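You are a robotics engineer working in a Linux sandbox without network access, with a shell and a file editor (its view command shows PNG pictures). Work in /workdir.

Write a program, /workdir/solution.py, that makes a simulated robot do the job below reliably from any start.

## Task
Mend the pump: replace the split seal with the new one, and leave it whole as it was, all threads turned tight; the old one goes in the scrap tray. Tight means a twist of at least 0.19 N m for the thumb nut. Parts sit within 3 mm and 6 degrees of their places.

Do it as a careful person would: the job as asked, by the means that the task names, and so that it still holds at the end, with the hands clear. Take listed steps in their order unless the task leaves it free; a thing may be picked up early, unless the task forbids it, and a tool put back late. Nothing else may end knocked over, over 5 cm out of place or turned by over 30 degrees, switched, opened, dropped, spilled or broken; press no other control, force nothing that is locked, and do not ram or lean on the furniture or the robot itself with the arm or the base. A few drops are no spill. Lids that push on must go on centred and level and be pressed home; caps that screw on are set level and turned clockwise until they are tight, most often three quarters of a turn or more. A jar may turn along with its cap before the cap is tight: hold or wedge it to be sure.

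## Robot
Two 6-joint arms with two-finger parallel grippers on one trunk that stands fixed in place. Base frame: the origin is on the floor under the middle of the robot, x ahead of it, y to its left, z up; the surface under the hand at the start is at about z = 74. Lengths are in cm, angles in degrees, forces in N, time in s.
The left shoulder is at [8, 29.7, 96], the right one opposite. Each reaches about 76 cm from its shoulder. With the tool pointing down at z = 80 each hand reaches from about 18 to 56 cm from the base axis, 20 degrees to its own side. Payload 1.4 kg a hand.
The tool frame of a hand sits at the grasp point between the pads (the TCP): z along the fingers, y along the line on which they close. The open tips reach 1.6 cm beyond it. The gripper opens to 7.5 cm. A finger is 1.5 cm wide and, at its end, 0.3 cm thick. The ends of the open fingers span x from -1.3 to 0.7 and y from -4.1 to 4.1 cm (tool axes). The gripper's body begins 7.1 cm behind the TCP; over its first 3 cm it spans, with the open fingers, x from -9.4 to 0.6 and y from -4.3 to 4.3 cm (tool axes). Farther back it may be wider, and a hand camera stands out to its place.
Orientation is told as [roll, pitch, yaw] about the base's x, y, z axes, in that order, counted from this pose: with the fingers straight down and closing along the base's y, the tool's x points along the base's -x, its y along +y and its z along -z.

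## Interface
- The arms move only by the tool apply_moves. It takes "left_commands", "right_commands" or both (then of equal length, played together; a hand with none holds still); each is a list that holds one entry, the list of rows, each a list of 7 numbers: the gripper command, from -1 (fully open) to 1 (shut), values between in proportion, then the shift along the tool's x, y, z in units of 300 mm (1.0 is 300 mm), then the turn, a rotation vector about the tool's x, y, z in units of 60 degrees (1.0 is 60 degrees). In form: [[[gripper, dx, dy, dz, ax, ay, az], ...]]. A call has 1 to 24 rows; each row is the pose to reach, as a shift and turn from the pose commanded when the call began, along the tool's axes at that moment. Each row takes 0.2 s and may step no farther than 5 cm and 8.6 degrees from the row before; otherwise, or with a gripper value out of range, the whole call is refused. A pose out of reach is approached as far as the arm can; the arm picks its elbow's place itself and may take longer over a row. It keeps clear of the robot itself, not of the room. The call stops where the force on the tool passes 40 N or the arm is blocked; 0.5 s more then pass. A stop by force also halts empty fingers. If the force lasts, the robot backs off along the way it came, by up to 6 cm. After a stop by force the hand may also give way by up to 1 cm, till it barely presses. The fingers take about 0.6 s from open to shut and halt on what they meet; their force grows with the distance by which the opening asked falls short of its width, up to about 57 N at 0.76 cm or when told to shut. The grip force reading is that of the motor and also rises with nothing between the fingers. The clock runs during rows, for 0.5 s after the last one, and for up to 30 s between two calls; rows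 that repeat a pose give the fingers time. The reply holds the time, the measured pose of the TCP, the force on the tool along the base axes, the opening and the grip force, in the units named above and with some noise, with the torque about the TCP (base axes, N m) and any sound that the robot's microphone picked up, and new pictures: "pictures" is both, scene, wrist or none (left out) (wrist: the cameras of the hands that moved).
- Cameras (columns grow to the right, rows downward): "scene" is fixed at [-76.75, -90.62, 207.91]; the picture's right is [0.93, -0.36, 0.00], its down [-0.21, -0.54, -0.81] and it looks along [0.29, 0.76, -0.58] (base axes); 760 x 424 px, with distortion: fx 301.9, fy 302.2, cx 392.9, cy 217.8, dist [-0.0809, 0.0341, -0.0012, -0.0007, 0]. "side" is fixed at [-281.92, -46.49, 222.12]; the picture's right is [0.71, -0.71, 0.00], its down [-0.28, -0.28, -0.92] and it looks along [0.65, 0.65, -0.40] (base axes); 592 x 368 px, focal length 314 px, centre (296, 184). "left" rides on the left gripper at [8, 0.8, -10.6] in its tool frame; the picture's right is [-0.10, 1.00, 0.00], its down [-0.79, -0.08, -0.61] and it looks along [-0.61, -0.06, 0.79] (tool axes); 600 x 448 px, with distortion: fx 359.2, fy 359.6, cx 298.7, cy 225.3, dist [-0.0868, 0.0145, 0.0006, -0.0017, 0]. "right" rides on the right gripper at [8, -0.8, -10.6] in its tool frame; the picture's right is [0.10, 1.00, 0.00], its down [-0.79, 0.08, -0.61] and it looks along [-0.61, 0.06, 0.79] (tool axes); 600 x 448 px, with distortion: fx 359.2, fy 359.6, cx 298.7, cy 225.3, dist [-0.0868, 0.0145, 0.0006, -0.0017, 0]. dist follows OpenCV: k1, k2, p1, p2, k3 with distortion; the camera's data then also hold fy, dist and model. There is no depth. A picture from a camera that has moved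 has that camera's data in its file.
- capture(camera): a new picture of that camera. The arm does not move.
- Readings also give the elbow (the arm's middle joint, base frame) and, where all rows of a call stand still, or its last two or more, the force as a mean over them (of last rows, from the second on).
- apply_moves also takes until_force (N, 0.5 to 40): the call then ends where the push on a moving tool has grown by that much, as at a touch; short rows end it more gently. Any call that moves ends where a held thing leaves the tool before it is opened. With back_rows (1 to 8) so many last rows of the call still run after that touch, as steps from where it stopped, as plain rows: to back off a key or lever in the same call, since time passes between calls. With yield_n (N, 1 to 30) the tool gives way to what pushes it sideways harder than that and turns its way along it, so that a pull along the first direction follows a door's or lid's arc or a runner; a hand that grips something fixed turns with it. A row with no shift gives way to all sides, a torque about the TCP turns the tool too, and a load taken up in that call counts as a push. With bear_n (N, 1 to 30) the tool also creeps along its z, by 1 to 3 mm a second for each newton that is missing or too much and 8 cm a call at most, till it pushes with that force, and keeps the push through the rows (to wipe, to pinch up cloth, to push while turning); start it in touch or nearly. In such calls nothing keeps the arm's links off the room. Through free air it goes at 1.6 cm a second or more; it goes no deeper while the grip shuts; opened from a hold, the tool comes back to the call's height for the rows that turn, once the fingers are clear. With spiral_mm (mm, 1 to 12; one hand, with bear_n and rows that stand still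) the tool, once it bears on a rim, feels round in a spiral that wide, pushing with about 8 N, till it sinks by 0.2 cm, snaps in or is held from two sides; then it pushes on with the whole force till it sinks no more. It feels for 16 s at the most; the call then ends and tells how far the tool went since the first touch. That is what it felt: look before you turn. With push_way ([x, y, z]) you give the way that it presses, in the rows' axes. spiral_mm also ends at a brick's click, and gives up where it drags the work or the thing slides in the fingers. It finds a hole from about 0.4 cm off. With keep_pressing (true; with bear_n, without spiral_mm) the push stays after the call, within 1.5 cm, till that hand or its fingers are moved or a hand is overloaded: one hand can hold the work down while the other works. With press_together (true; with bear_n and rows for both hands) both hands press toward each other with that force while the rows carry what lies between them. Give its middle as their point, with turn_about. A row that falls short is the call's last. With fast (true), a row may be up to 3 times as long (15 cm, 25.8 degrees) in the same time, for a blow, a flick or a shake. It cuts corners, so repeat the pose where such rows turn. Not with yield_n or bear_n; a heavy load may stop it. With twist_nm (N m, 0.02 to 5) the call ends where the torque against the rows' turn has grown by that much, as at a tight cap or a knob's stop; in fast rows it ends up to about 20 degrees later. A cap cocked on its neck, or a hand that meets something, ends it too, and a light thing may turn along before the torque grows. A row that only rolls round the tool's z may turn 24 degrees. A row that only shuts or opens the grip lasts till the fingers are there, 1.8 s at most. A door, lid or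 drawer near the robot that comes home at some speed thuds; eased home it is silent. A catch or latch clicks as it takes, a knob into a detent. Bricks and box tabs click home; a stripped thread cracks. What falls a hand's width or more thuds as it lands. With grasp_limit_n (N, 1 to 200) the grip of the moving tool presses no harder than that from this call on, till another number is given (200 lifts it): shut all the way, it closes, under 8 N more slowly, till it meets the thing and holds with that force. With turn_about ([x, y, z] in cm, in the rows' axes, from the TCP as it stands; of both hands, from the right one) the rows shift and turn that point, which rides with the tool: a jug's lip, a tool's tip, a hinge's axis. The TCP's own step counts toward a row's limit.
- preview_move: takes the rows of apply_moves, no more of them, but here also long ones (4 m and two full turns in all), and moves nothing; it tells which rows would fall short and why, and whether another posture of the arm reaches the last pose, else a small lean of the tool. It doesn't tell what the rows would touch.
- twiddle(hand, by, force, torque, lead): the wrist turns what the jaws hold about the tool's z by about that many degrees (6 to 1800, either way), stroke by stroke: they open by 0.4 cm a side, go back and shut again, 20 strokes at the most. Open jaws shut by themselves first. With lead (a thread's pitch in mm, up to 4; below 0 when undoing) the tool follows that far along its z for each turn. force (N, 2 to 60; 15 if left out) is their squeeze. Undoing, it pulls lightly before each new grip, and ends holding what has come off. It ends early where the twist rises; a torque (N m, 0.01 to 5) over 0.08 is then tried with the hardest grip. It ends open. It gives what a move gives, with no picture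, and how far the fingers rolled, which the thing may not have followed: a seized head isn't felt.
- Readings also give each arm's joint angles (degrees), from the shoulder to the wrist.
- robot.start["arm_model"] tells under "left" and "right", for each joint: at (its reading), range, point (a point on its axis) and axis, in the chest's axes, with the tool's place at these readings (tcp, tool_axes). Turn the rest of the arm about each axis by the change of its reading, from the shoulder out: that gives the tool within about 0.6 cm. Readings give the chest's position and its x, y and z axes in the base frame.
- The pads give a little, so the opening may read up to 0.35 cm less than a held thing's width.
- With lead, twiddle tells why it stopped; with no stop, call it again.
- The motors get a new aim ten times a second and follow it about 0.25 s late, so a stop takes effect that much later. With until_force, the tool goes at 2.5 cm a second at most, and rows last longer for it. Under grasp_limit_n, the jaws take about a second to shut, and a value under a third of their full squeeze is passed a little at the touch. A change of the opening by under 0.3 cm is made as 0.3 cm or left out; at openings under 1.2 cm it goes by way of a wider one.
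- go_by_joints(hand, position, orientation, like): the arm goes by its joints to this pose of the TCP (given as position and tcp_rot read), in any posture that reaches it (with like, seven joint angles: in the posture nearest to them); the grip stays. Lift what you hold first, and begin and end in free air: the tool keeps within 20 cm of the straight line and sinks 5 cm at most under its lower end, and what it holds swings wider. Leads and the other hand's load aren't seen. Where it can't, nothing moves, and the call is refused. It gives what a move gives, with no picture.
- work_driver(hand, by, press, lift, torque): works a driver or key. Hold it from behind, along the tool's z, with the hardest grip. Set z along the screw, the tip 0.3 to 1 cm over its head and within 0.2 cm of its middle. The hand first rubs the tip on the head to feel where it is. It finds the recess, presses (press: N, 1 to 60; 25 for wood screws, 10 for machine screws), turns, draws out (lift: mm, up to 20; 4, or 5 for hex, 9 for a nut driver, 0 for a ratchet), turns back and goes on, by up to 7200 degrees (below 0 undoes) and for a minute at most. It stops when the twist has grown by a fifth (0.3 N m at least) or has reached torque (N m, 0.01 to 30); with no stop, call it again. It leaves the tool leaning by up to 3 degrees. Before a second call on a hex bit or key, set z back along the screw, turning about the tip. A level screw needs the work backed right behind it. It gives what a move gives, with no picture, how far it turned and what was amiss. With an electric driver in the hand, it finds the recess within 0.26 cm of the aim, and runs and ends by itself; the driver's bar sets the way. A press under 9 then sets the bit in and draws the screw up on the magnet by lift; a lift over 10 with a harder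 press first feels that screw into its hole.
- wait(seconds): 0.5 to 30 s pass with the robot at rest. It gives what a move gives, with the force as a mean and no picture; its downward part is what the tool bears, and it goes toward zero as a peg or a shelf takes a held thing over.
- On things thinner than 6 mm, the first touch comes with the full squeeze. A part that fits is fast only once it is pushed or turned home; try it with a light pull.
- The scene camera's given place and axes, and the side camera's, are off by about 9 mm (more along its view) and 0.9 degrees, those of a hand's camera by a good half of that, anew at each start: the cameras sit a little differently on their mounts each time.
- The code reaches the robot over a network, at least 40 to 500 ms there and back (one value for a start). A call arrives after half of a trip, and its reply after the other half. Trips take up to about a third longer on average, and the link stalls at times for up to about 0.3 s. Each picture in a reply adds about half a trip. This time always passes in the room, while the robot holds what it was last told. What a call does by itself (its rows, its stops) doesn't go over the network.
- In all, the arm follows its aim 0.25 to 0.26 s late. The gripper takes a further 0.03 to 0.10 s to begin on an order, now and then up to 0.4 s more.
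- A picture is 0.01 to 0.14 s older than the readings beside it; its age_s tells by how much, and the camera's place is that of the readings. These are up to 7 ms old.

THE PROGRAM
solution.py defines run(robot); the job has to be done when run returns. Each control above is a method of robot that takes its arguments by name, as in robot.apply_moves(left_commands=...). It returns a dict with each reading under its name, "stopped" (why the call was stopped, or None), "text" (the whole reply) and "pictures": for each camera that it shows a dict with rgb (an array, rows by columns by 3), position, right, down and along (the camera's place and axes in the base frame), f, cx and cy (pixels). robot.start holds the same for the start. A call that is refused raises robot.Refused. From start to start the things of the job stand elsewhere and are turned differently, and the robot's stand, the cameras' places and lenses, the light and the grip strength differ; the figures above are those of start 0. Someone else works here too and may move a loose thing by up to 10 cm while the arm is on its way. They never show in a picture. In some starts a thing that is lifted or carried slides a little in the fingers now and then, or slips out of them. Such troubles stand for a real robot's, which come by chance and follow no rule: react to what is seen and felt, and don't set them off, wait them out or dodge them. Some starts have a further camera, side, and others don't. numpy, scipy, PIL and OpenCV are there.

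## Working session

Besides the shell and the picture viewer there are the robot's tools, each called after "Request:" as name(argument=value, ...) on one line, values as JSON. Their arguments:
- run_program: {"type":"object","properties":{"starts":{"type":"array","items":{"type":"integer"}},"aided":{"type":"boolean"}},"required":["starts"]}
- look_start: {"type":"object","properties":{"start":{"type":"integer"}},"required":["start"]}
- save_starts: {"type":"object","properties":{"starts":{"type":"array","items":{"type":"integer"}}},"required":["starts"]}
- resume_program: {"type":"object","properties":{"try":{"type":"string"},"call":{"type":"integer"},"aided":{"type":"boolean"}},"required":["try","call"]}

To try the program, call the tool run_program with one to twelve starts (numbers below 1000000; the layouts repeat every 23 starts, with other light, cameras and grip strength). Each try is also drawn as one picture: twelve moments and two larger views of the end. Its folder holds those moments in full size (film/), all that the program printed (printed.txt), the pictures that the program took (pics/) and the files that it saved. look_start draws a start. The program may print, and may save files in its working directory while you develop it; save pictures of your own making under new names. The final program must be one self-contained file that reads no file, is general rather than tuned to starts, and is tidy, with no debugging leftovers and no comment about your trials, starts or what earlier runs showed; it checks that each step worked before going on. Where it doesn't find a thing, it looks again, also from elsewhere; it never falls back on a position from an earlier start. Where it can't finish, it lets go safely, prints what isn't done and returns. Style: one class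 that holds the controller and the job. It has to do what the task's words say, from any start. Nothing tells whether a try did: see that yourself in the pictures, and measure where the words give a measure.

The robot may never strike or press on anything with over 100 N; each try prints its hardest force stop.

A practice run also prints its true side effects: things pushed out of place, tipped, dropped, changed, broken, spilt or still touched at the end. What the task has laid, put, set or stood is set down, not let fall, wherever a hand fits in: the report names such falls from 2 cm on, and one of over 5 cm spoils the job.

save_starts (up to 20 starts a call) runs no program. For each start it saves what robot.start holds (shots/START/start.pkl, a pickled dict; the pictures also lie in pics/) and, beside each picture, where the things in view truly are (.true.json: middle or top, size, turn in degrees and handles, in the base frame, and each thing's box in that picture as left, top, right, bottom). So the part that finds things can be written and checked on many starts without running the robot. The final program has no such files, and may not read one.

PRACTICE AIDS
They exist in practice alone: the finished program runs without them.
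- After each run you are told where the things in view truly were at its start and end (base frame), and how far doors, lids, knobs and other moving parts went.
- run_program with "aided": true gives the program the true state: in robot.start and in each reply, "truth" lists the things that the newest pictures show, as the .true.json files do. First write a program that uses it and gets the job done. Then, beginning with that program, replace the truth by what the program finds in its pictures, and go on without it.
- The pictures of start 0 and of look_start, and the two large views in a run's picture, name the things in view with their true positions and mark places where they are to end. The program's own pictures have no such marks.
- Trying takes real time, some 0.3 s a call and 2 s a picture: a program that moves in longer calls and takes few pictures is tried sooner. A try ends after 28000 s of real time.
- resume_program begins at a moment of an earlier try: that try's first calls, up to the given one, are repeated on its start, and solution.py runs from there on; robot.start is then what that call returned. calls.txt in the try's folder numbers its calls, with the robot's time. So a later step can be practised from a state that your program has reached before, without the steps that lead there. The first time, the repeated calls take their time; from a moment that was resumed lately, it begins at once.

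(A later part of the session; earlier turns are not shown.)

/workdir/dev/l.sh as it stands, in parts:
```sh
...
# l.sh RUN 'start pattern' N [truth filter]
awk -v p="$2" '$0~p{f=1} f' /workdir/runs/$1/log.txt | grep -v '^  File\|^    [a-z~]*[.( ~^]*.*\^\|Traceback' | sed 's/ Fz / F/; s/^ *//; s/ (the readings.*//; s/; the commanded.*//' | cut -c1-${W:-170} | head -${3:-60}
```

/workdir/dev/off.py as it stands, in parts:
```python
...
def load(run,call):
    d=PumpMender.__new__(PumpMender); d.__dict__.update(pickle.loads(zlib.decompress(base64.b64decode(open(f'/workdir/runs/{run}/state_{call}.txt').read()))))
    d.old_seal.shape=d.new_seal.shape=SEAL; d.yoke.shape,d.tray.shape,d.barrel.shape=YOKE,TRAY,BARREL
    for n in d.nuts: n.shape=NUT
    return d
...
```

View /workdir/runs/061_start54/film.png

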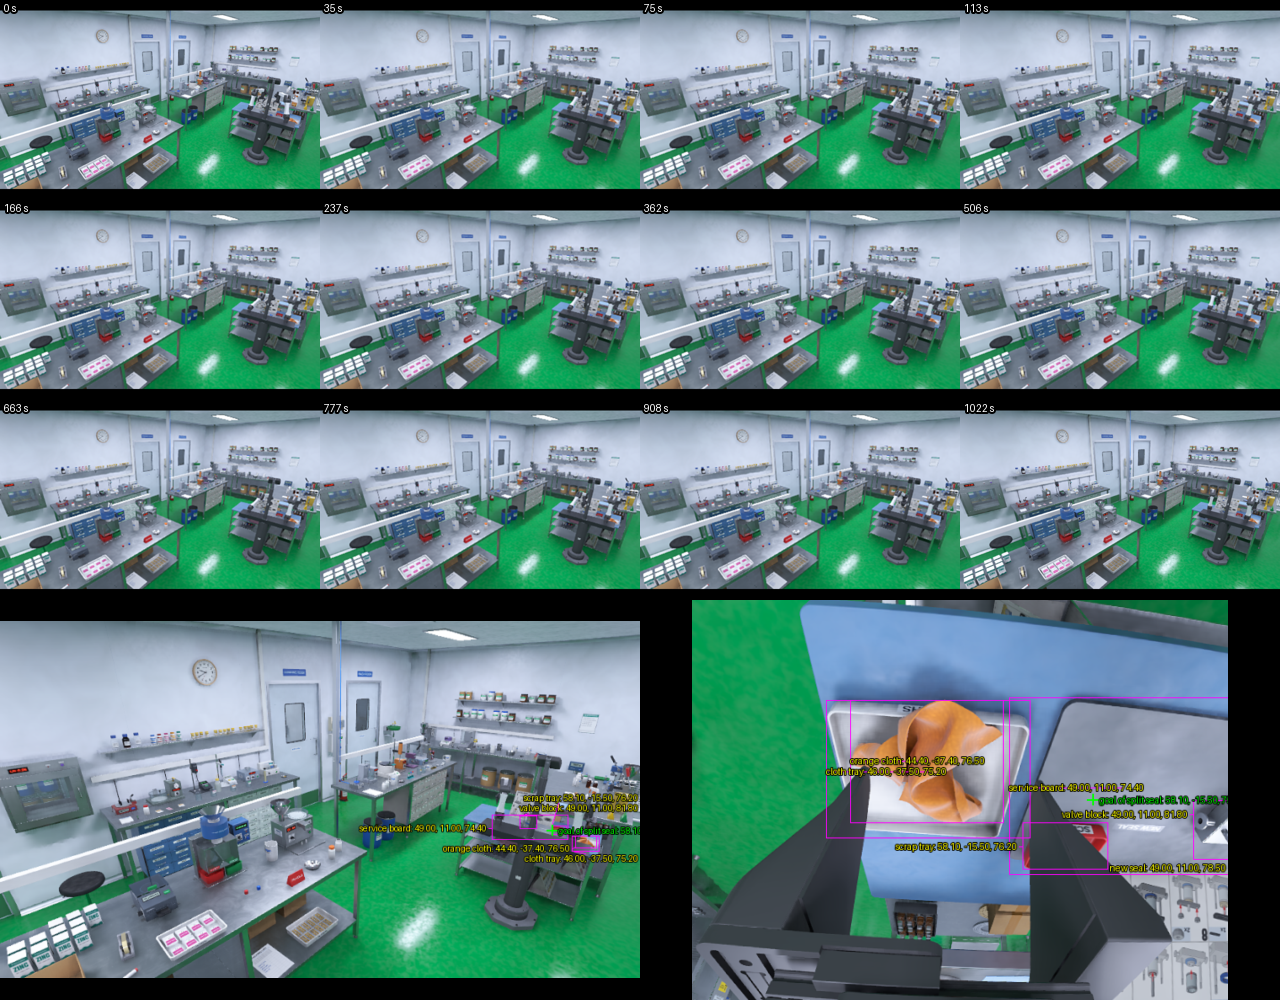

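```bash
cd /workdir; f(){ echo "== $1"; grep -m1 -B$3 -A$4 "$2" runs/061_start$1/log.txt | sed 's/ Fz / F/; s/^ *//; s/ (the readings.*//' | cut -c1-${W:-130}; }; f 58 'passed its limit' 7 3; python3 - <<'E'
import pickle,numpy as np,glob
st,L=pickle.load(open('/workdir/runs/061_start58/log.pkl','rb'))
for i in range(96,112):
    k,kw,r=L[i]
    if k!='capture': print('  ',i+1,len(kw['left_commands'][0]),r.get('left_position'),r.get('left_gripper_width'),r.get('left_gripper_force'),r.get('left_contact_force'))
for run in ('061_start63','061_start59'):
  last=None
  for p in sorted(glob.glob(f'/workdir/runs/{run}/v*.pkl')):
    m=pickle.load(open(p,'rb'))['meta']; b=[t['centre'][:2] for t in m['truth'] or [] if t['name']=='valve block']
    if b and (last is None or np.hypot(*np.subtract(b[0],last))>.25): print(run,p[-8:-4],m['call'],b[0]); last=b[0]
E
awk '/>> old seal: pump/{f=1} /Setback/{if(f)exit} f' runs/061_start60/log.txt | grep -v truth | sed 's/ Fz / F/; s/^ *//' | cut -c1-80 | awk '/^rock/{n++; l=$0; next} {if(n)print n" x "l; n=0; print}'
```

```text
== 58
tips -0.02 -0.94 5.66 F1.4 w 3.1 v91 r0.58/315
tips -0.19 -0.97 5.37 F13.0 w 3.12 v91 r0.58/315
new seal -0.01 0 4.33 -14.98 0.26 0.02 0.76 F-1.1 w 3.1 v92 r0.59/321
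tips 0.08 -1.19 5.63 F1.3 w 3.08 v93 r0.61/316
tips -0.08 -0.94 5.24 F15.4 w 3.08 v93 r0.61/316
new seal -0.02 -0.07 4.21 -12.57 -0.32 -0.02 0.77 F-1.2 w 3.1 v94 r0.58/313
tips -0.07 -1.11 5.52 F1.3 w 3.8 v95 r0.57/324
[call 256 stopped: stopped in row 4 (left hand): the force on the tool passed its limit at 40 N
Setback: stopped in row 4 (left hand): the force on the tool passed its limit at 40 N
truth new 0,0.1,3.7; cylin -8,12.8,3.2; pisto -8,12.9,6.4 t1; yoke 1,16.8,0.5 y-90; nut -8.9,26.4,0.8; nut -8.9,20.5,0.8; split -9
truth new 0,0.1,3.7; cylin -8,12.8,3.2; pisto -8,12.9,6.4 t1; yoke 1,16.8,0.5 y-90; nut -8.9,26.4,0.8; nut -8.9,20.5,0.8; split -9
   98 3 [48.75, 21.37, 88.06] 5.22 0.1 [4.7, 0.0, 1.6]
   100 7 [48.75, 21.36, 88.01] 4.52 28.6 [2.6, 0.3, 0.5]
   101 2 [48.73, 21.37, 87.98] 4.8 0.0 [2.6, -0.8, 0.3]
   102 2 [48.72, 21.36, 87.98] 6.0 0.1 [0.9, 0.6, -0.2]
   103 5 [48.39, 21.6, 93.48] 6.0 0.0 [-0.2, -0.5, -1.4]
   105 2 [48.7, 21.53, 93.42] 5.2 0.1 [-4.3, -0.1, -0.4]
   107 4 [48.74, 21.37, 90.33] 5.2 0.0 [1.4, -0.8, 1.8]
   109 3 [48.86, 21.4, 88.19] 5.2 0.1 [-0.6, 0.6, 1.5]
   111 7 [48.85, 21.4, 88.3] 3.36 29.0 [1.8, 0.1, 0.4]
   112 7 [48.61, 21.47, 90.8] 3.36 29.1 [1.4, -0.6, -4.1]
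061_start63 v001 3 [39.0, 6.0]
061_start63 v066 172 [37.8, 6.9]
061_start59 v001 3 [44.0, 16.0]
061_start59 v060 154 [43.6, 16.1]
>> old seal: pump -> board call 127 t 305.5 left
old seal -0.01 0.02 3.23 -0.07 0.27 -0.02 0.66 F1.6 w 7.0 v56 r0.51/461
6 x rock -0.07 -0.78 5.72 F-4.7 w 5.06 v58 r0.44/452
old seal 0.01 0.09 4.18 0.92 -0.09 0.01 0.68 F-0.8 w 6.97 v59 r0.52/344
5 x rock 0.37 -0.54 5.61 F-4.7 w 4.93 v60 r0.49/320
[call 157 stopped: stopped in row 5 (left hand): the held thing left the tool; t
left on pump 0.46 F-0.1 w 4.58 v61 r0.62/316
old seal -0.04 0 4.24 1.29 5.62 0.01 0.2 F1.4 w 6.97 v62 r0.50/293
on pump old seal 0.43 -0.06 4.51 7.66 28.25 1.85 0.66 103 F1.4 w 6.97 v62 r0.50/
[call 169 stopped: stopped in row 5 (left hand): the held thing left the tool; t
left on pump 0.57 F-1.4 w 4.4 v65 r0.60/327
old seal -0.05 -0.04 3.81 4.43 1.32 0 0.28 F2.0 w 7.0 v66 r0.57/304
on pump old seal 0.64 -0.15 4.46 8.16 27.93 1.99 0.82 107 F2.0 w 7.0 v66 r0.57/3
[call 181 stopped: stopped in row 5 (left hand): the held thing left the tool; t
left on pump 0.5 F-1.2 w 4.36 v69 r0.63/321
old seal 0.04 0.05 4.04 -1.02 8.9 0 0.25 F1.6 w 7.04 v70 r0.55/293
on pump old seal 0.79 -0.28 4.45 11.64 26.99 2.87 0.81 111 F1.6 w 7.04 v70 r0.55
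[call 193 stopped: stopped in row 5 (left hand): the held thing left the tool; t
left on pump 0.55 F-1.9 w 4.33 v73 r0.60/315
```

```bash
cd /workdir; ls dev; wc -l dev/p1_geom.py dev/p2_ctl.py dev/p3_job.py; cat dev/final.py; cat dev/mk.sh
```

```text
acc.py
an10.py
an11.py
an12.py
an13.py
an14.py
an15.py
an16.py
an17.py
an18.py
an19.py
an20.py
an21.py
an22.py
an23.py
an24.py
an25.py
an26.py
an27.py
an28.py
an29.py
an3.py
an3b.py
an4.py
an5.py
an6.py
an7.py
an8.py
an9.py
ba.py
base.py
e1.py
e10.py
e11.py
e12.py
e13.py
e14.py
e15.py
e16.py
e17.py
e18.py
e19.py
e2.py
e20.py
e21.py
e22.py
e23.py
e24.py
e25.py
e3.py
e4.py
e5.py
e6.py
e7.py
e8.py
e9.py
e_pull.py
e_rock.py
ed.py
final.py
full.py
kin.py
l.sh
lg.py
mk.sh
off.py
ov.py
p1_geom.py
p1_v10.py
p1_v11.py
p1_v3.py
p1_v4.py
p1_v5.py
p1_v6.py
p1_v7.py
p1_v8.py
p1_v9.py
p2_ctl.py
p2_old.py
p2_v10.py
p2_v11.py
p2_v2.py
p2_v3.py
p2_v4.py
p2_v5.py
p2_v6.py
p2_v7.py
p2_v8.py
p2_v9.py
p3_job.py
p3_v10.py
p3_v11.py
p3_v3.py
p3_v4.py
p3_v5.py
p3_v6.py
p3_v7.py
p3_v8.py
p3_v9.py
p9_dev.py
poses0.pkl
pr.sh
reach.py
reach2.py
reach3.py
replay.py
sheet.py
show.py
t_mount.py
t_mount2.py
up.sh
vis.py
x_askew.py
x_nut.py
x_prev.py
x_rel.py
x_tmp.py
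x_upto.py
zoom.py
  555 dev/p1_geom.py
  603 dev/p2_ctl.py
  660 dev/p3_job.py
 1818 total
import re, subprocess, sys
src = ''.join(open(f'/workdir/dev/{p}.py').read() for p in ('p1_geom', 'p2_ctl', 'p3_job'))
src = src.replace("    def note(self, tag, values):\n        pass\n\n", '')
src = ''.join(l for l in src.splitlines(True) if not l.lstrip().startswith('self.note('))
assert 'note(' not in src
out = sys.argv[1] if len(sys.argv) > 1 else '/workdir/solution.py'
open(out, 'w').write(src)
compile(src, out, 'exec')
print(len(src.splitlines()), 'lines; long:', [i + 1 for i, l in enumerate(src.splitlines()) if len(l) > 120])
for name in sorted(set(re.findall(r'def (\w+)', src)) | set(re.findall(r'^([A-Z_]+)\b', src, re.M))):
    if len(re.findall(r'\b' + name + r'\b', src)) < 2: print('unused', name)
#!/bin/bash
# mk.sh experiment.py [state file]
cd /workdir
{ cat dev/p1_geom.py dev/p2_ctl.py; [ -f dev/p3_job.py ] && cat dev/p3_job.py; cat dev/p9_dev.py; [ -n "$2" ] && echo "STATE = '$(cat $2)'"; cat $1; } > solution.py
python3 -m py_compile solution.py
```

```bash
cd /workdir; cat dev/p1_geom.py
```

```text
"""Replaces the split seal of a dosing pump.

Lengths are in cm and angles in degrees. Poses are 4x4 matrices, and unless said otherwise they are
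given in the bench frame: its origin lies on the service board under the pump's axis, z points up, y runs
along the yoke and x away from the robot.
"""
from contextlib import suppress
from itertools import islice, product
from types import SimpleNamespace as Record

import cv2
import numpy as np
from numpy.linalg import inv, norm
from scipy.linalg import block_diag
from scipy.ndimage import maximum_filter1d
from scipy.spatial.transform import Rotation


# ---------------------------------------------------------------- poses

def frame(position=(0, 0, 0), axes=None):
    pose = np.eye(4)
    pose[:3, 3] = position
    if axes is not None:
        pose[:3, :3] = axes
    return pose


def rot(vector):
    return Rotation.from_rotvec(vector, degrees=True).as_matrix()


def attitude(yaw, tilt, roll=0.0):
    """Tool axes with the fingers raised from straight down by tilt, toward the heading yaw."""
    return Rotation.from_euler('xyz', [roll, -tilt, yaw], degrees=True).as_matrix() @ np.diag([-1.0, 1.0, -1.0])


def carry(pose, points):
    return np.asarray(points) @ pose[:3, :3].T + pose[:3, 3]


def nudged(pose, step):
    """The pose shifted by step[:3] and turned about its own origin by step[3:]."""
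    return frame(pose[:3, 3] + step[:3], rot(step[3:]) @ pose[:3, :3])


def gap(to, start):
    """The step that nudges start onto to."""
    turn = Rotation.from_matrix(to[:3, :3] @ start[:3, :3].T).as_rotvec(degrees=True)
    return np.r_[to[:3, 3] - start[:3, 3], turn]


def heading(pose):
    return np.degrees(np.arctan2(-pose[1, 0], -pose[0, 0]))


def between(start, end, share):
    """A tool pose on the way from start to end; the hand turns by the front, as its wrist requires."""
    turn = np.r_[end[:3, 3] - start[:3, 3], 0, 0, heading(end) - heading(start)]
    rest = gap(nudged(end, -turn), start)
    return nudged(nudged(start, share * rest), share * turn)


def raised(pose, height):
    return frame((0, 0, height)) @ pose


def spread(*sigmas):
    return np.diag(np.square(sigmas).astype(float))


def lever(offset, axes=np.eye(3)):
    """The matrix that makes of a step in given axes about one point the step about a point offset from it."""
    matrix = np.eye(6)
    matrix[:3, 3:] = np.radians(np.cross(np.eye(3), offset)).T
    return matrix @ np.kron(np.eye(2), axes)


def lean(pose):
    return np.degrees(np.arccos(np.clip(pose[2, 2], -1, 1)))


def yaw_of(pose):
    """How far a part that looks the same from both ends is turned."""
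    return (np.degrees(np.arctan2(pose[1, 0], pose[0, 0])) + 90) % 180 - 90


def ahead(yaw):
    return rot((0, 0, yaw))[:, 0]


# ---------------------------------------------------------------- arm kinematics

JOINTS = [0, 1, 3, 4, 5, 6]
STIFFNESS = np.array([1.4, 1.4, 1.4, 0.175, 0.175, 0.175])  # N m a degree
# The usual errors of the joints' readings; the last column tilts the hand and leaves the fingertips in place.
JOINT_ERRORS = np.c_[np.diag([0.8, 0.5, 0.5, 1.2, 2, 2.5]), (0, 1.8, -2.2, 3, 0, 0)]


def forward(chain, angles):
    """The tool's pose and its Jacobian (cm and degrees a degree), in the base frame."""
    moved, axes, points = np.eye(4), [], []
    for axis, point, turn in zip(chain.axes, chain.points, Rotation.from_rotvec(
            chain.axes * (angles - chain.at)[:, None], degrees=True).as_matrix()):
        axes.append(moved[:3, :3] @ axis)
        points.append(carry(moved, point))
        moved = moved @ frame(point - turn @ point, turn)
    tool = moved @ chain.tool
    return tool, np.c_[np.radians(np.cross(axes, tool[:3, 3] - points)), axes].T


def dead_band(chain, angles):
    """How far each joint's command has to lead before it moves; the shoulder's grows with the arm's reach."""
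    tool, _ = forward(chain, angles)
    reach = norm((carry(tool, (-4, 0, -14)) - chain.points[0])[:2])
    return np.array([0.22, max(0.35, 0.027 * reach - 0.25), 0.58, 0.6, 0.55, 0.4])


def inverse(chain, pose, seed, margin=0.0):
    """The joint angles that come nearest to a pose in the base frame, and the step by which they miss it."""
    def assess(angles):
        tool, jacobian = forward(chain, angles)
        return angles, gap(pose, tool) * weight, jacobian * weight[:, None]

    low, high = chain.range[:, 0] + margin, chain.range[:, 1] - margin
    weight, damping = np.array([1, 1, 1, 0.1, 0.1, 0.1]), 1e-4
    angles, miss, jacobian = assess(np.clip(seed, low, high))
    for _ in range(40):
        if norm(miss) < 0.002 or damping > 1:
            break
        pull = jacobian.T @ miss
        usable = jacobian * np.where(pull < 0, angles > low, angles < high)
        step = np.linalg.solve(usable.T @ usable + damping * np.eye(6), usable.T @ miss)
        trial = assess(np.clip(angles + step * 20 / max(20, np.abs(step).max()), low, high))
        if norm(trial[1]) < norm(miss) - 1e-4:
            (angles, miss, jacobian), damping = trial, max(damping / 4, 1e-5)
        else:
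            damping *= 10
    return angles, miss / weight


# ---------------------------------------------------------------- shapes

def prism(radius, low, high, half=(0, 0), hole=0.0, at=None, rims=(0, 1), bevel=0.0):
    """An upright cylinder or, with half, a box whose corners are rounded; rims lists the ends that show."""
    return Record(radius=radius, ends=(low, high), half=np.array(half, float), hole=hole,
                  at=np.eye(4) if at is None else at, rims=rims, bevel=bevel)


def segment(start, end):
    """Edge samples along a line. A sample is a row of six: a point and the edge's direction there."""
    start, way = np.array(start, float), np.subtract(end, start)
    count = max(2, round(norm(way) / 0.25))
    return np.c_[start + (np.arange(count)[:, None] + 0.5) / count * way, np.tile(way / norm(way), (count, 1))]


def polyline(points):
    return np.vstack([segment(a, b) for a, b in zip(points, points[1:])])


def contour(radius, height, half=(0, 0)):
    """Edge samples anticlockwise round a circle or a rounded box."""
    count = 4 * max(2, round(radius * 8))
    angle = (np.arange(count) + 0.5) * 2 * np.pi / count
    (hx, hy), cos, sin = half, np.cos(angle), np.sin(angle)
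    edges = [np.c_[radius * cos + np.sign(cos) * hx, radius * sin + np.sign(sin) * hy,
                   np.full(count, height), -sin, cos, np.zeros(count)][:count if radius > 0.3 else 0]]
    for side in (-1, 1) if hy else ():
        x, y = side * (hx + radius), side * (hy + radius)
        edges += [segment((x, -side * hy, height), (x, side * hy, height)),
                  segment((side * hx, y, height), (-side * hx, y, height))]
    return np.vstack(edges)


def silhouette(edges, solid, eye, facing):
    """Moves the samples of a contour to where a bevelled wall stands out; it faces outward (1) or inward (-1)."""
    (low, high), bevel = solid.ends, solid.bevel
    normals, toward = facing * np.c_[edges[:, 4], -edges[:, 3]], eye - edges[:, :3]
    angle = np.degrees(np.arctan2(toward[:, 2], (toward[:, :2] * normals).sum(1)))
    corner = np.digitize(angle, (45, 90, 135) if eye[2] > low else (-135, -90, -45))
    places = edges[:, :2] - normals * np.array([bevel, 0, 0, bevel])[corner, None]
    edges = np.c_[places, np.array([low, low + bevel, high - bevel, high])[corner], edges[:, 3:]]
    return edges[np.isin(corner // 2, solid.rims)]


def outline(solid, eye):
    """The edge samples of a prism seen from eye: its rims and the two sides of its silhouette."""
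    eye, (hx, hy), radius, top = carry(inv(solid.at), eye), solid.half, solid.radius, solid.ends[1]
    if solid.bevel:
        edges = [silhouette(contour(radius, top, solid.half), solid, eye, 1),
                 silhouette(contour(solid.hole, top), solid, eye, -1)]
    else:
        edges = [contour(radius, solid.ends[k], solid.half) for k in solid.rims] + [contour(solid.hole, top)]
    eye = eye[:2]
    corners = np.array([(hx, hy), (hx, -hy), (-hx, hy), (-hx, -hy)]) - eye
    distance = np.maximum(norm(corners, axis=1), radius + 0.01)
    for side in (-1, 1) if solid.ends[1] - solid.ends[0] > 0.2 else ():
        bearing = np.arctan2(corners[:, 1], corners[:, 0]) + side * np.arcsin(radius / distance)
        k = np.argmax(side * np.sin(bearing - np.arctan2(-eye[1], -eye[0])))
        x, y = eye + np.sqrt(distance[k] ** 2 - radius ** 2) * np.array([np.cos(bearing[k]), np.sin(bearing[k])])
        edges.append(segment((x, y, solid.ends[0] + solid.bevel), (x, y, top - solid.bevel)))
    return carry_edges(solid.at, np.vstack(edges))


def carry_edges(pose, edges):
    return np.c_[carry(pose, edges[:, :3]), edges[:, 3:] @ pose[:3, :3].T]


def placed(shape, pose):
    return [Record(**{**vars(solid), 'at': pose @ solid.at}) for solid in shape]


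def hidden(points, eye, solid):
    """Which of the points the prism hides from eye."""
    into = inv(solid.at)
    start = carry(into, points)
    ray = carry(into, eye) - start + 1e-9
    half = solid.half + solid.radius * (0.7 if solid.half[1] else 1) - 0.02
    a, b = (np.r_[-half, solid.ends[0] + 0.02] - start) / ray, (np.r_[half, solid.ends[1] - 0.02] - start) / ray
    enter, leave = np.maximum(np.minimum(a, b).max(1), 0), np.minimum(np.maximum(a, b).min(1), 1)

    def off_axis(share):
        return norm(start[:, :2] + share[:, None] * ray[:, :2], axis=1)

    blocked = (enter < leave) & (np.maximum(off_axis(enter), off_axis(leave)) > solid.hole + solid.bevel + 0.02)
    if solid.half[1]:
        return blocked
    nearest = -(start[:, :2] * ray[:, :2]).sum(1) / (ray[:, :2] ** 2).sum(1)
    return blocked & (off_axis(np.clip(nearest, enter, np.maximum(enter, leave))) < solid.radius - solid.bevel - 0.02)


def seen_edges(shape, eye, others=()):
    edges = np.vstack([outline(solid, eye) for solid in shape])
    for solid in [*shape, *others]:
        edges = edges[~hidden(edges[:, :3], eye, solid)]
    return edges


BOARD = np.array([16.0, 34.0])  # from the pump to the board's edges; the leaflet rises behind the far one
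TABLE = np.array([(-28, -40), (22, 62)])  # the corners of the open space in which a lost part may lie
STUD_Y, STUD_TOP = 4.5, 14.0
BLOCK = [prism(0.1, 0.3, 3.18, (3.4, 5.5)), prism(1.75, 3.2, 5.0, rims=(1,), bevel=0.15),
         prism(0.01, -0.03, 0.0, (1.0, 3.0), at=frame((-3.61, 0, 1.7), rot((0, -90, 0))), rims=(1,))]
for _side in (-1, 1):
    _port = frame((0, 0, 1.75), rot((-90 * _side, 0, 0)))
    BLOCK += [prism(0.39, 3.2, STUD_TOP, at=frame((0, _side * STUD_Y, 0)), bevel=0.13),
              prism(0.4, 4.99, 5.0, at=frame((0, _side * 0.75, 0)), rims=(1,)),
              prism(0.58, 5.7, 7.45, at=_port, rims=()), prism(1.22, 7.45, 7.78, at=_port)]
SEAL = [prism(2.6, 0, 1.0, hole=1.8, bevel=0.1)]
YOKE = [prism(0.8, 0, 1.0, (0.9, 5.1), bevel=0.08), prism(1.15, 0.99, 1.0, rims=(1,)),
        *(prism(0.43, 0.99, 1.0, at=frame((0, y, 0)), rims=(1,)) for y in (-STUD_Y, STUD_Y))]
NUT = [prism(0.9, 0, 0.5, rims=(0,)), prism(1.35, 0.5, 1.6, bevel=0.1), prism(0.41, 0, 1.6)]
NUT_RIMS = [prism(1.3, 0.52, 1.58)]  # glints blur them, but they tell which way a nut lies
# How a nut may come to rest: upright, upside down, on its rim, or on its rim and its boss.
NUT_RESTS = [np.eye(4), frame((0, 0, 1.6), rot((180, 0, 0))),
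             *(frame(axes=rot((0, 0, yaw))) @ frame((x, 0, z), rot((0, tilt, 0)))
               for x, z, tilt in ((-1.05, 1.27, 90), (-0.78, 0.66, 47)) for yaw in range(0, 360, 30))]
TRAY = [prism(0.8, 0, 2.8, (4.2, 4.7))]
BARREL = [prism(2.29, 0, 6.4), prism(2.28, 6.4, 7.4), prism(1.05, 7.4, 8.2, rims=()),  # cylinder, guide bush
          prism(0.6, 8.2, 11.2, rims=(1,), bevel=0.2)]  # the piston's rod


def rim_points(shape):
    return np.vstack([carry(solid.at, contour(solid.radius, end, solid.half)[::3, :3])
                      for solid in shape for end in solid.ends])


def distances(points, solid):
    """How far the points are beside the prism, and how far above it."""
    reach = np.abs(solid.at[:3, :3]) @ np.r_[solid.half + solid.radius, np.ptp(solid.ends) / 2]
    middle = carry(solid.at, (0, 0, np.mean(solid.ends)))
    if solid.at[2, 2] > 0.9:
        aside = norm(np.maximum(np.abs(carry(inv(solid.at), points)[:, :2]) - solid.half, 0), axis=1) - solid.radius
    else:
        aside = norm(np.maximum(np.abs(points - middle)[:, :2] - reach[:2], 0), axis=1)
    return aside, points[:, 2] - middle[2] - reach[2]


def clearance(points, shape):
    """How near the points come to a shape when they are lowered straight from above."""
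    return min(np.maximum(*distances(points, solid)).min() for solid in shape)


def shortfall(points, shape, room):
    """How far the points have to rise to pass a shape with some room."""
    spaces = (distances(points, solid) for solid in shape)
    return max(np.max(room - above[aside < room], initial=0) for aside, above in spaces)


def ground(point):
    """The height of what lies under a point: the board, or the table round it."""
    return 0.0 if all(np.abs(point[:2]) < BOARD) else -0.8


# The two edges of a finger that show against the background, in the tool frame with the jaws shut.
FINGER_INNER = np.array([(0.55, 0.02, 1.58), (-0.35, 0.02, 1.58), (-0.95, 0.02, 1.12), (-1.49, 0.03, 0.57),
                         (-2.41, 0.06, -0.55), (-3.35, 0.115, -1.66), (-4.6, 0.2, -3.0)])
FINGER_OUTER = np.array([(0.62, 0.3, 1.42), (0.62, 0.54, 0.11), (0.62, 0.72, -0.92), (0.62, 0.9, -1.47),
                         (0.62, 1.28, -2.38), (0.62, 1.76, -3.53), (0.62, 2.18, -4.51), (0.55, 2.41, -5.04)])
FINGER_ROOT = np.array([(0.45, 2.55, -5.5), (0.5, 2.6, -7.5), (0.5, 0, -8), (-7, 0, -5.5)])


def fingers(points, width):
    return [(points + (0, width / 2, 0)) * (1, side, 1) for side in (-1, 1)]


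def hand_points(width):
    """Points on the underside of the fingers, the gripper's body, the wrist and the camera."""
    rim = polyline(np.vstack([FINGER_OUTER[::-1], FINGER_INNER, [(-8.8, 0, -5.3)]]))[::2, :3] * (1, 0, 1)
    thickness = np.interp(rim[:, 2], (-5.3, -2, 0, 1.6), (2.5, 1.1, 0.55, 0.3))
    finger = np.vstack([rim + np.outer(thickness * share, (0, 1, 0)) for share in (0, 0.5, 1)])
    body = [(x, y, -6.3) for x in np.linspace(-9.4, 0.6, 9) for y in np.linspace(-4.3, 4.3, 8)]
    camera = [(x, y, -10.6 + 0.77 * (x - 8)) for x in np.linspace(6, 10, 5) for y in np.linspace(-3, 3, 6)]
    strut = segment((0.6, 0, -10), (6, 0, -11))[::4, :3]
    return np.vstack([*fingers(finger, width), body, camera, strut, contour(5, -14)[::6, :3] - (4.4, 0, 0)])


# ---------------------------------------------------------------- pictures

# Hue, its tolerance and the least saturation, on OpenCV's scales.
COLOURS = {'orange': (15, 10, 85), 'blue': (109, 10, 160), 'red': (177, 8, 120)}


def picture_pose(picture):
    axes = Rotation.from_matrix(np.c_[picture['right'], picture['down'], picture['along']])
    return frame(picture['position'], axes.as_matrix())


def make_view(picture):
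    """A picture with its lens and its colour gradients; free marks the pixels that may be used."""
    smooth = cv2.GaussianBlur(24 * np.sqrt(picture['rgb'].astype(np.float32) + 20), (0, 0), 0.9)
    free = np.zeros(smooth.shape[:2], np.float32)
    free[3:-3, 3:-3] = 1
    return Record(rgb=picture['rgb'], focal=np.array([picture['f'], picture.get('fy', picture['f'])]),
                  centre=np.array([picture['cx'], picture['cy']]), dist=picture.get('dist', np.zeros(5)), free=free,
                  du=cv2.Sobel(smooth, -1, 1, 0) / 8, dv=cv2.Sobel(smooth, -1, 0, 1) / 8)


def project(view, points):
    """Pixels of points given in the camera's frame."""
    x, y = np.moveaxis(np.clip(points[..., :2] / np.maximum(points[..., 2:], 0.5), -1.4, 1.4), -1, 0)
    k1, k2, p1, p2, k3 = view.dist
    r = x * x + y * y
    gain = 1 + r * (k1 + r * (k2 + r * k3))
    bent = [x * gain + 2 * p1 * x * y + p2 * (r + 2 * x * x), y * gain + p1 * (r + 2 * y * y) + 2 * p2 * x * y]
    return np.stack(bent, -1) * view.focal + view.centre


def sample(image, pixels):
    pixels = pixels.astype(np.float32)
    return cv2.remap(image, pixels[..., 0], pixels[..., 1], cv2.INTER_LINEAR)


def project_edges(view, pose, edges):
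    """The pixels of edge samples and the edges' normals there."""
    pixels = project(view, carry(pose, edges[:, :3]))
    along = project(view, carry(pose, edges[:, :3] + 0.01 * edges[:, 3:])) - pixels
    return pixels, along[:, ::-1] * (-1, 1) / (norm(along, axis=1)[:, None] + 1e-9)


def edge_strength(view, pixels, normals):
    """The contrast across each edge (rows) at each of the pixels tried for it (columns)."""
    du, dv = sample(view.du, pixels), sample(view.dv, pixels)
    nu, nv = normals.astype(np.float32).T[:, :, None, None]
    return np.sqrt(np.maximum(((du * nu + dv * nv) ** 2 - 2 * (du * nv - dv * nu) ** 2).mean(-1), 0))


def match_edges(view, pixels, normals, blur):
    """For each sample the offset along its normal to the edges nearby, its weight, and how well it matches."""
    steps = np.arange(-3 * blur - 1, 3 * blur + 1.01, 0.5)
    strength = edge_strength(view, pixels[:, None] + steps[:, None] * normals[:, None], normals)
    before, here, after = strength[:, :-2], strength[:, 1:-1], strength[:, 2:]
    peak = (here > before) & (here >= after)
    offset = steps[1:-1] + peak * 0.25 * (before - after) / np.minimum(before - 2 * here + after, -1e-6)
    votes = peak * here ** 2 / (here ** 2 + 16) * np.exp(-0.5 * (offset / blur) ** 2)
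    total = votes.sum(1)
    weight = np.minimum(total, 1) * total / (total + 0.15)
    return (votes * offset).sum(1) / (total + 1e-9), weight, votes.max(1)


def scan_edges(view, pose, edges, reach):
    """A square of shifts up to reach pixels, and for each how well the shifted edges match the picture."""
    steps = np.arange(-reach, reach + 1, 1.5)
    shifts = np.stack(np.meshgrid(steps, steps), -1).reshape(-1, 2)
    pixels, normals = project_edges(view, pose, edges[::1 + len(edges) // 400])
    strength = edge_strength(view, pixels[:, None] + shifts, normals) ** 2
    return shifts, cv2.GaussianBlur((strength / (strength + 25)).mean(0).reshape(len(steps), -1), (0, 0), 0.8)


def unmasked(view, pose, edges):
    if not len(edges):
        return edges
    return edges[sample(view.free, project(view, carry(pose, edges[None, :, :3])))[0] > 0.99]


def on_one_line(edges):
    """Which pairs of samples lie on the same straight edge."""
    turns, jumps = np.diff(edges[:, 3:], axis=0), np.cross(np.diff(edges[:, :3], axis=0), edges[1:, 3:])
    line = np.r_[0, np.cumsum(norm(turns, axis=1) + norm(jumps, axis=1) > 1e-4)]
    return (line[:, None] == line).astype(float)


def fit_edges(view, edges_from, place, prior, trust=lambda step: 1.0):
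    """Fits a model to a picture.

    place(step) is the model's pose in the camera's frame, for a step of six with the covariance prior, and
    edges_from(eye) gives its edge samples. Returns the step, its covariance and its quality: the share of
    edges found, times trust(step). Glints shift a straight edge as a whole, so its samples share an error.
    """
    def linearise(step):
        pose = place(step)
        edges = unmasked(view, pose, edges_from(inv(pose)[:3, 3]))
        if len(edges) < 12:
            return edges, None
        pixels = project(view, carry(pose, edges[:, :3]))
        moved = [project(view, carry(place(step + 0.01 * unit), edges[:, :3])) for unit in np.eye(6)]
        return edges, 100 * (np.stack(moved, -1) - pixels[..., None])

    def refine(step):
        for blur in (3.0, 2.0, 1.4, 1.0):
            if blur > 1.2 * reach and blur > 1.5:
                continue
            edges, flow = linearise(step)
            if flow is None:
                return nothing
            together = on_one_line(edges)
            for _ in range(3):
                pixels, normals = project_edges(view, place(step), edges)
                offset, weight, quality = match_edges(view, pixels, normals, blur)
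                slope = np.einsum('ij,ijk->ik', normals, flow)
                weight = weight / (blur ** 2 * (1 + len(edges) / 150))
                pull = slope.T * weight
                pull = pull - pull @ together * weight / (0.5 + together @ weight)
                cov = inv(pull @ slope + stiffness)
                step = step + cov @ (pull @ offset - stiffness @ step)
        quality = quality.mean() * trust(step)
        merit = quality - 0.15 * (step @ stiffness @ step) / np.sqrt(len(edges))
        return Record(step=step, cov=cov, quality=quality, merit=merit, count=len(edges))

    stiffness, nothing = inv(prior), Record(step=np.zeros(6), cov=prior, quality=0.0, merit=-1.0, count=0)
    edges, flow = linearise(np.zeros(6))
    if flow is None:
        return nothing
    flow = flow.mean(0)
    scatter = flow @ prior @ flow.T + 0.5 * np.eye(2)
    reach = min(np.sqrt(scatter.diagonal().max()), 16)
    shifts, score = scan_edges(view, place(np.zeros(6)), edges, 3 * reach)
    score -= 0.003 * np.einsum('ij,jk,ik->i', shifts, inv(scatter), shifts).reshape(score.shape)
    peaks = np.flatnonzero(score >= cv2.dilate(score, np.ones((3, 3))))
    starts = shifts[peaks[np.argsort(-score.ravel()[peaks])[:3]]] @ (prior @ flow.T @ inv(scatter)).T
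    return max(map(refine, [np.zeros(6), *starts]), key=lambda fit: fit.merit)


def fit_mount(view, mount, width):
    """The camera's true pose in the tool frame, from the fingers that it shows, and the share of edges found."""
    edges = np.vstack([polyline(line) for edge in (FINGER_INNER, FINGER_OUTER) for line in fingers(edge, width)])
    fits = []
    for depth in (0, -0.6, 0.6, -1.2, 1.2):
        guess = mount @ frame((0, 0, depth))
        fit = fit_edges(view, lambda eye: edges, lambda step: inv(nudged(guess, step)), spread(*[0.45] * 6))
        fits.append((nudged(guess, fit.step), fit.quality))
    return max(fits, key=lambda fit: fit[1])


def mask_hand(view, mount, width):
    hand = np.zeros(view.free.shape, np.uint8)
    for finger in fingers(np.vstack([FINGER_INNER[::-1], FINGER_OUTER, FINGER_ROOT]), width):
        cv2.fillPoly(hand, [project(view, carry(inv(mount), finger)).round().astype(np.int32)], 1)
    body = project(view, carry(inv(mount), [(0.7, y, -6.2) for y in (-8, -4, 0, 4, 8)]))
    cv2.fillPoly(hand, [np.vstack([body, body[::-1] + (0, 999)]).round().astype(np.int32)], 1)
    view.free[cv2.dilate(hand, np.ones((9, 9), np.uint8)) > 0] = 0


def rays(view, pixels):
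    """Directions in the camera's frame for pixels."""
    flat = cv2.undistortPoints(np.reshape((pixels - view.centre) / view.focal, (-1, 1, 2)), np.eye(3), view.dist)
    return np.c_[flat[:, 0], np.ones(len(flat))]


def on_level(view, pixels, height):
    """Where the rays through pixels meet a level plane."""
    ways = rays(view, pixels) @ view.pose[:3, :3].T
    return view.pose[:3, 3] + ways * ((height - view.pose[2, 3]) / np.minimum(ways[:, 2:], -0.05))


def colour_mask(view, colour, strictness=1.0):
    hue, saturation, value = cv2.split(cv2.cvtColor(cv2.GaussianBlur(view.rgb, (0, 0), 1), cv2.COLOR_RGB2HSV))
    middle, width, least = COLOURS[colour]
    off = np.abs((hue.astype(int) - middle + 90) % 180 - 90)
    return (off <= width) & (saturation >= strictness * least) & (value > 35)


def blobs(view, colour, least=20):
    """The pixels of each patch of a colour."""
    count, labels = cv2.connectedComponents((colour_mask(view, colour) & (view.free > 0)).astype(np.uint8))
    sizes = np.bincount(labels.ravel(), minlength=count)
    return [np.argwhere(labels == k)[:, ::-1].astype(float) for k in range(1, count) if sizes[k] >= least]


def colour_share(view, colour, points):
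    """The share of the points that show a colour, of those that the hand leaves free."""
    if not len(points):
        return 0.0
    pixels = project(view, carry(inv(view.pose), points))[None]
    free = sample(view.free, pixels) > 0.99
    return (sample(colour_mask(view, colour, 0.75).astype(np.float32), pixels) * free).sum() / max(free.sum(), 1)


def places_by_colour(view, colour, height, yaws):
    """Poses on the board or the table for a thing that has a colour at some height."""
    poses = []
    for patch in sorted(blobs(view, colour), key=len)[-4:]:
        points = on_level(view, patch, height + ground(on_level(view, patch, height).mean(0)))
        poses += [frame((points.min(0) + points.max(0)) / 2 - (0, 0, height), rot((0, 0, yaw))) for yaw in yaws]
    return poses


def places_by_edges(view, shape, yaws, others):
    """The few poses on the board or the table, near the camera, at which a shape's edges match best."""
    eye, scored = view.pose[:3, 3], []
    for x, y in product(*(range(low, high, 3) for low, high in TABLE.T)):
        level = ground((x, y))
        foot = carry(inv(view.pose), (x, y, level))
        if norm(eye[:2] - (x, y)) > 40 or norm(foot[:2]) > foot[2]:
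            continue
        for yaw in yaws:
            pose = frame((x, y, level), rot((0, 0, yaw)))
            seen = inv(view.pose) @ pose
            edges = seen_edges(shape, carry(inv(pose), eye), placed(others, inv(pose)))
            free = unmasked(view, seen, edges)
            if len(free) > max(25, 0.6 * len(edges)):
                shifts, score = scan_edges(view, seen, free, 1.6 * view.focal[0] / foot[2])
                pose[:3, 3] = on_level(view, project(view, foot) + shifts[score.argmax()], level)[0]
                scored.append((score.max(), pose))
    return [pose for _, pose in sorted(scored, key=lambda entry: -entry[0])[:8]]


def places_by_contrast(view, others):
    """Points on the board or the table where something as small as a nut stands out, the plainest first."""
    (near, right), (far, left) = TABLE
    grid = np.moveaxis(np.mgrid[near:far:0.25, right:left:0.25, 1:2], 0, -1)[:, :, 0]
    seen = carry(inv(view.pose), grid)
    pixels = project(view, seen)
    free = (sample(view.free, pixels) > 0.99) & (norm(seen[..., :2], axis=-1) < seen[..., 2])
    covered = np.any([hidden(grid.reshape(-1, 3), view.pose[:3, 3], solid) for solid in others], axis=0)
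    covered = cv2.dilate(covered.reshape(free.shape).astype(np.uint8), np.ones((5, 5))) > 0
    contrast = np.where(free, np.minimum(sample(np.hypot(view.du, view.dv).mean(-1), pixels), 6), 4)
    middle, around = (cv2.GaussianBlur(image, (0, 0), 2.5) for image in (contrast * (free & ~covered), contrast))
    # A long edge or a line of print shows on both sides of a point as well.
    steps = [(12 * ahead(yaw)[:2]).round().astype(int) for yaw in range(0, 180, 15)]
    score = middle - np.max([np.minimum(np.roll(around, step, (0, 1)), np.roll(around, -step, (0, 1)))
                             for step in steps], axis=0)
    peaks = (score >= cv2.dilate(score, np.ones((13, 13)))) & (score > 1.8) & (norm(seen, axis=-1) < 50)
    peaks = np.pad(peaks[12:-12, 12:-12], 12) & (grid[..., 0] < BOARD[0])
    return [np.array([x, y, ground((x, y))]) for x, y, _ in grid[peaks][np.argsort(-score[peaks])]]
```

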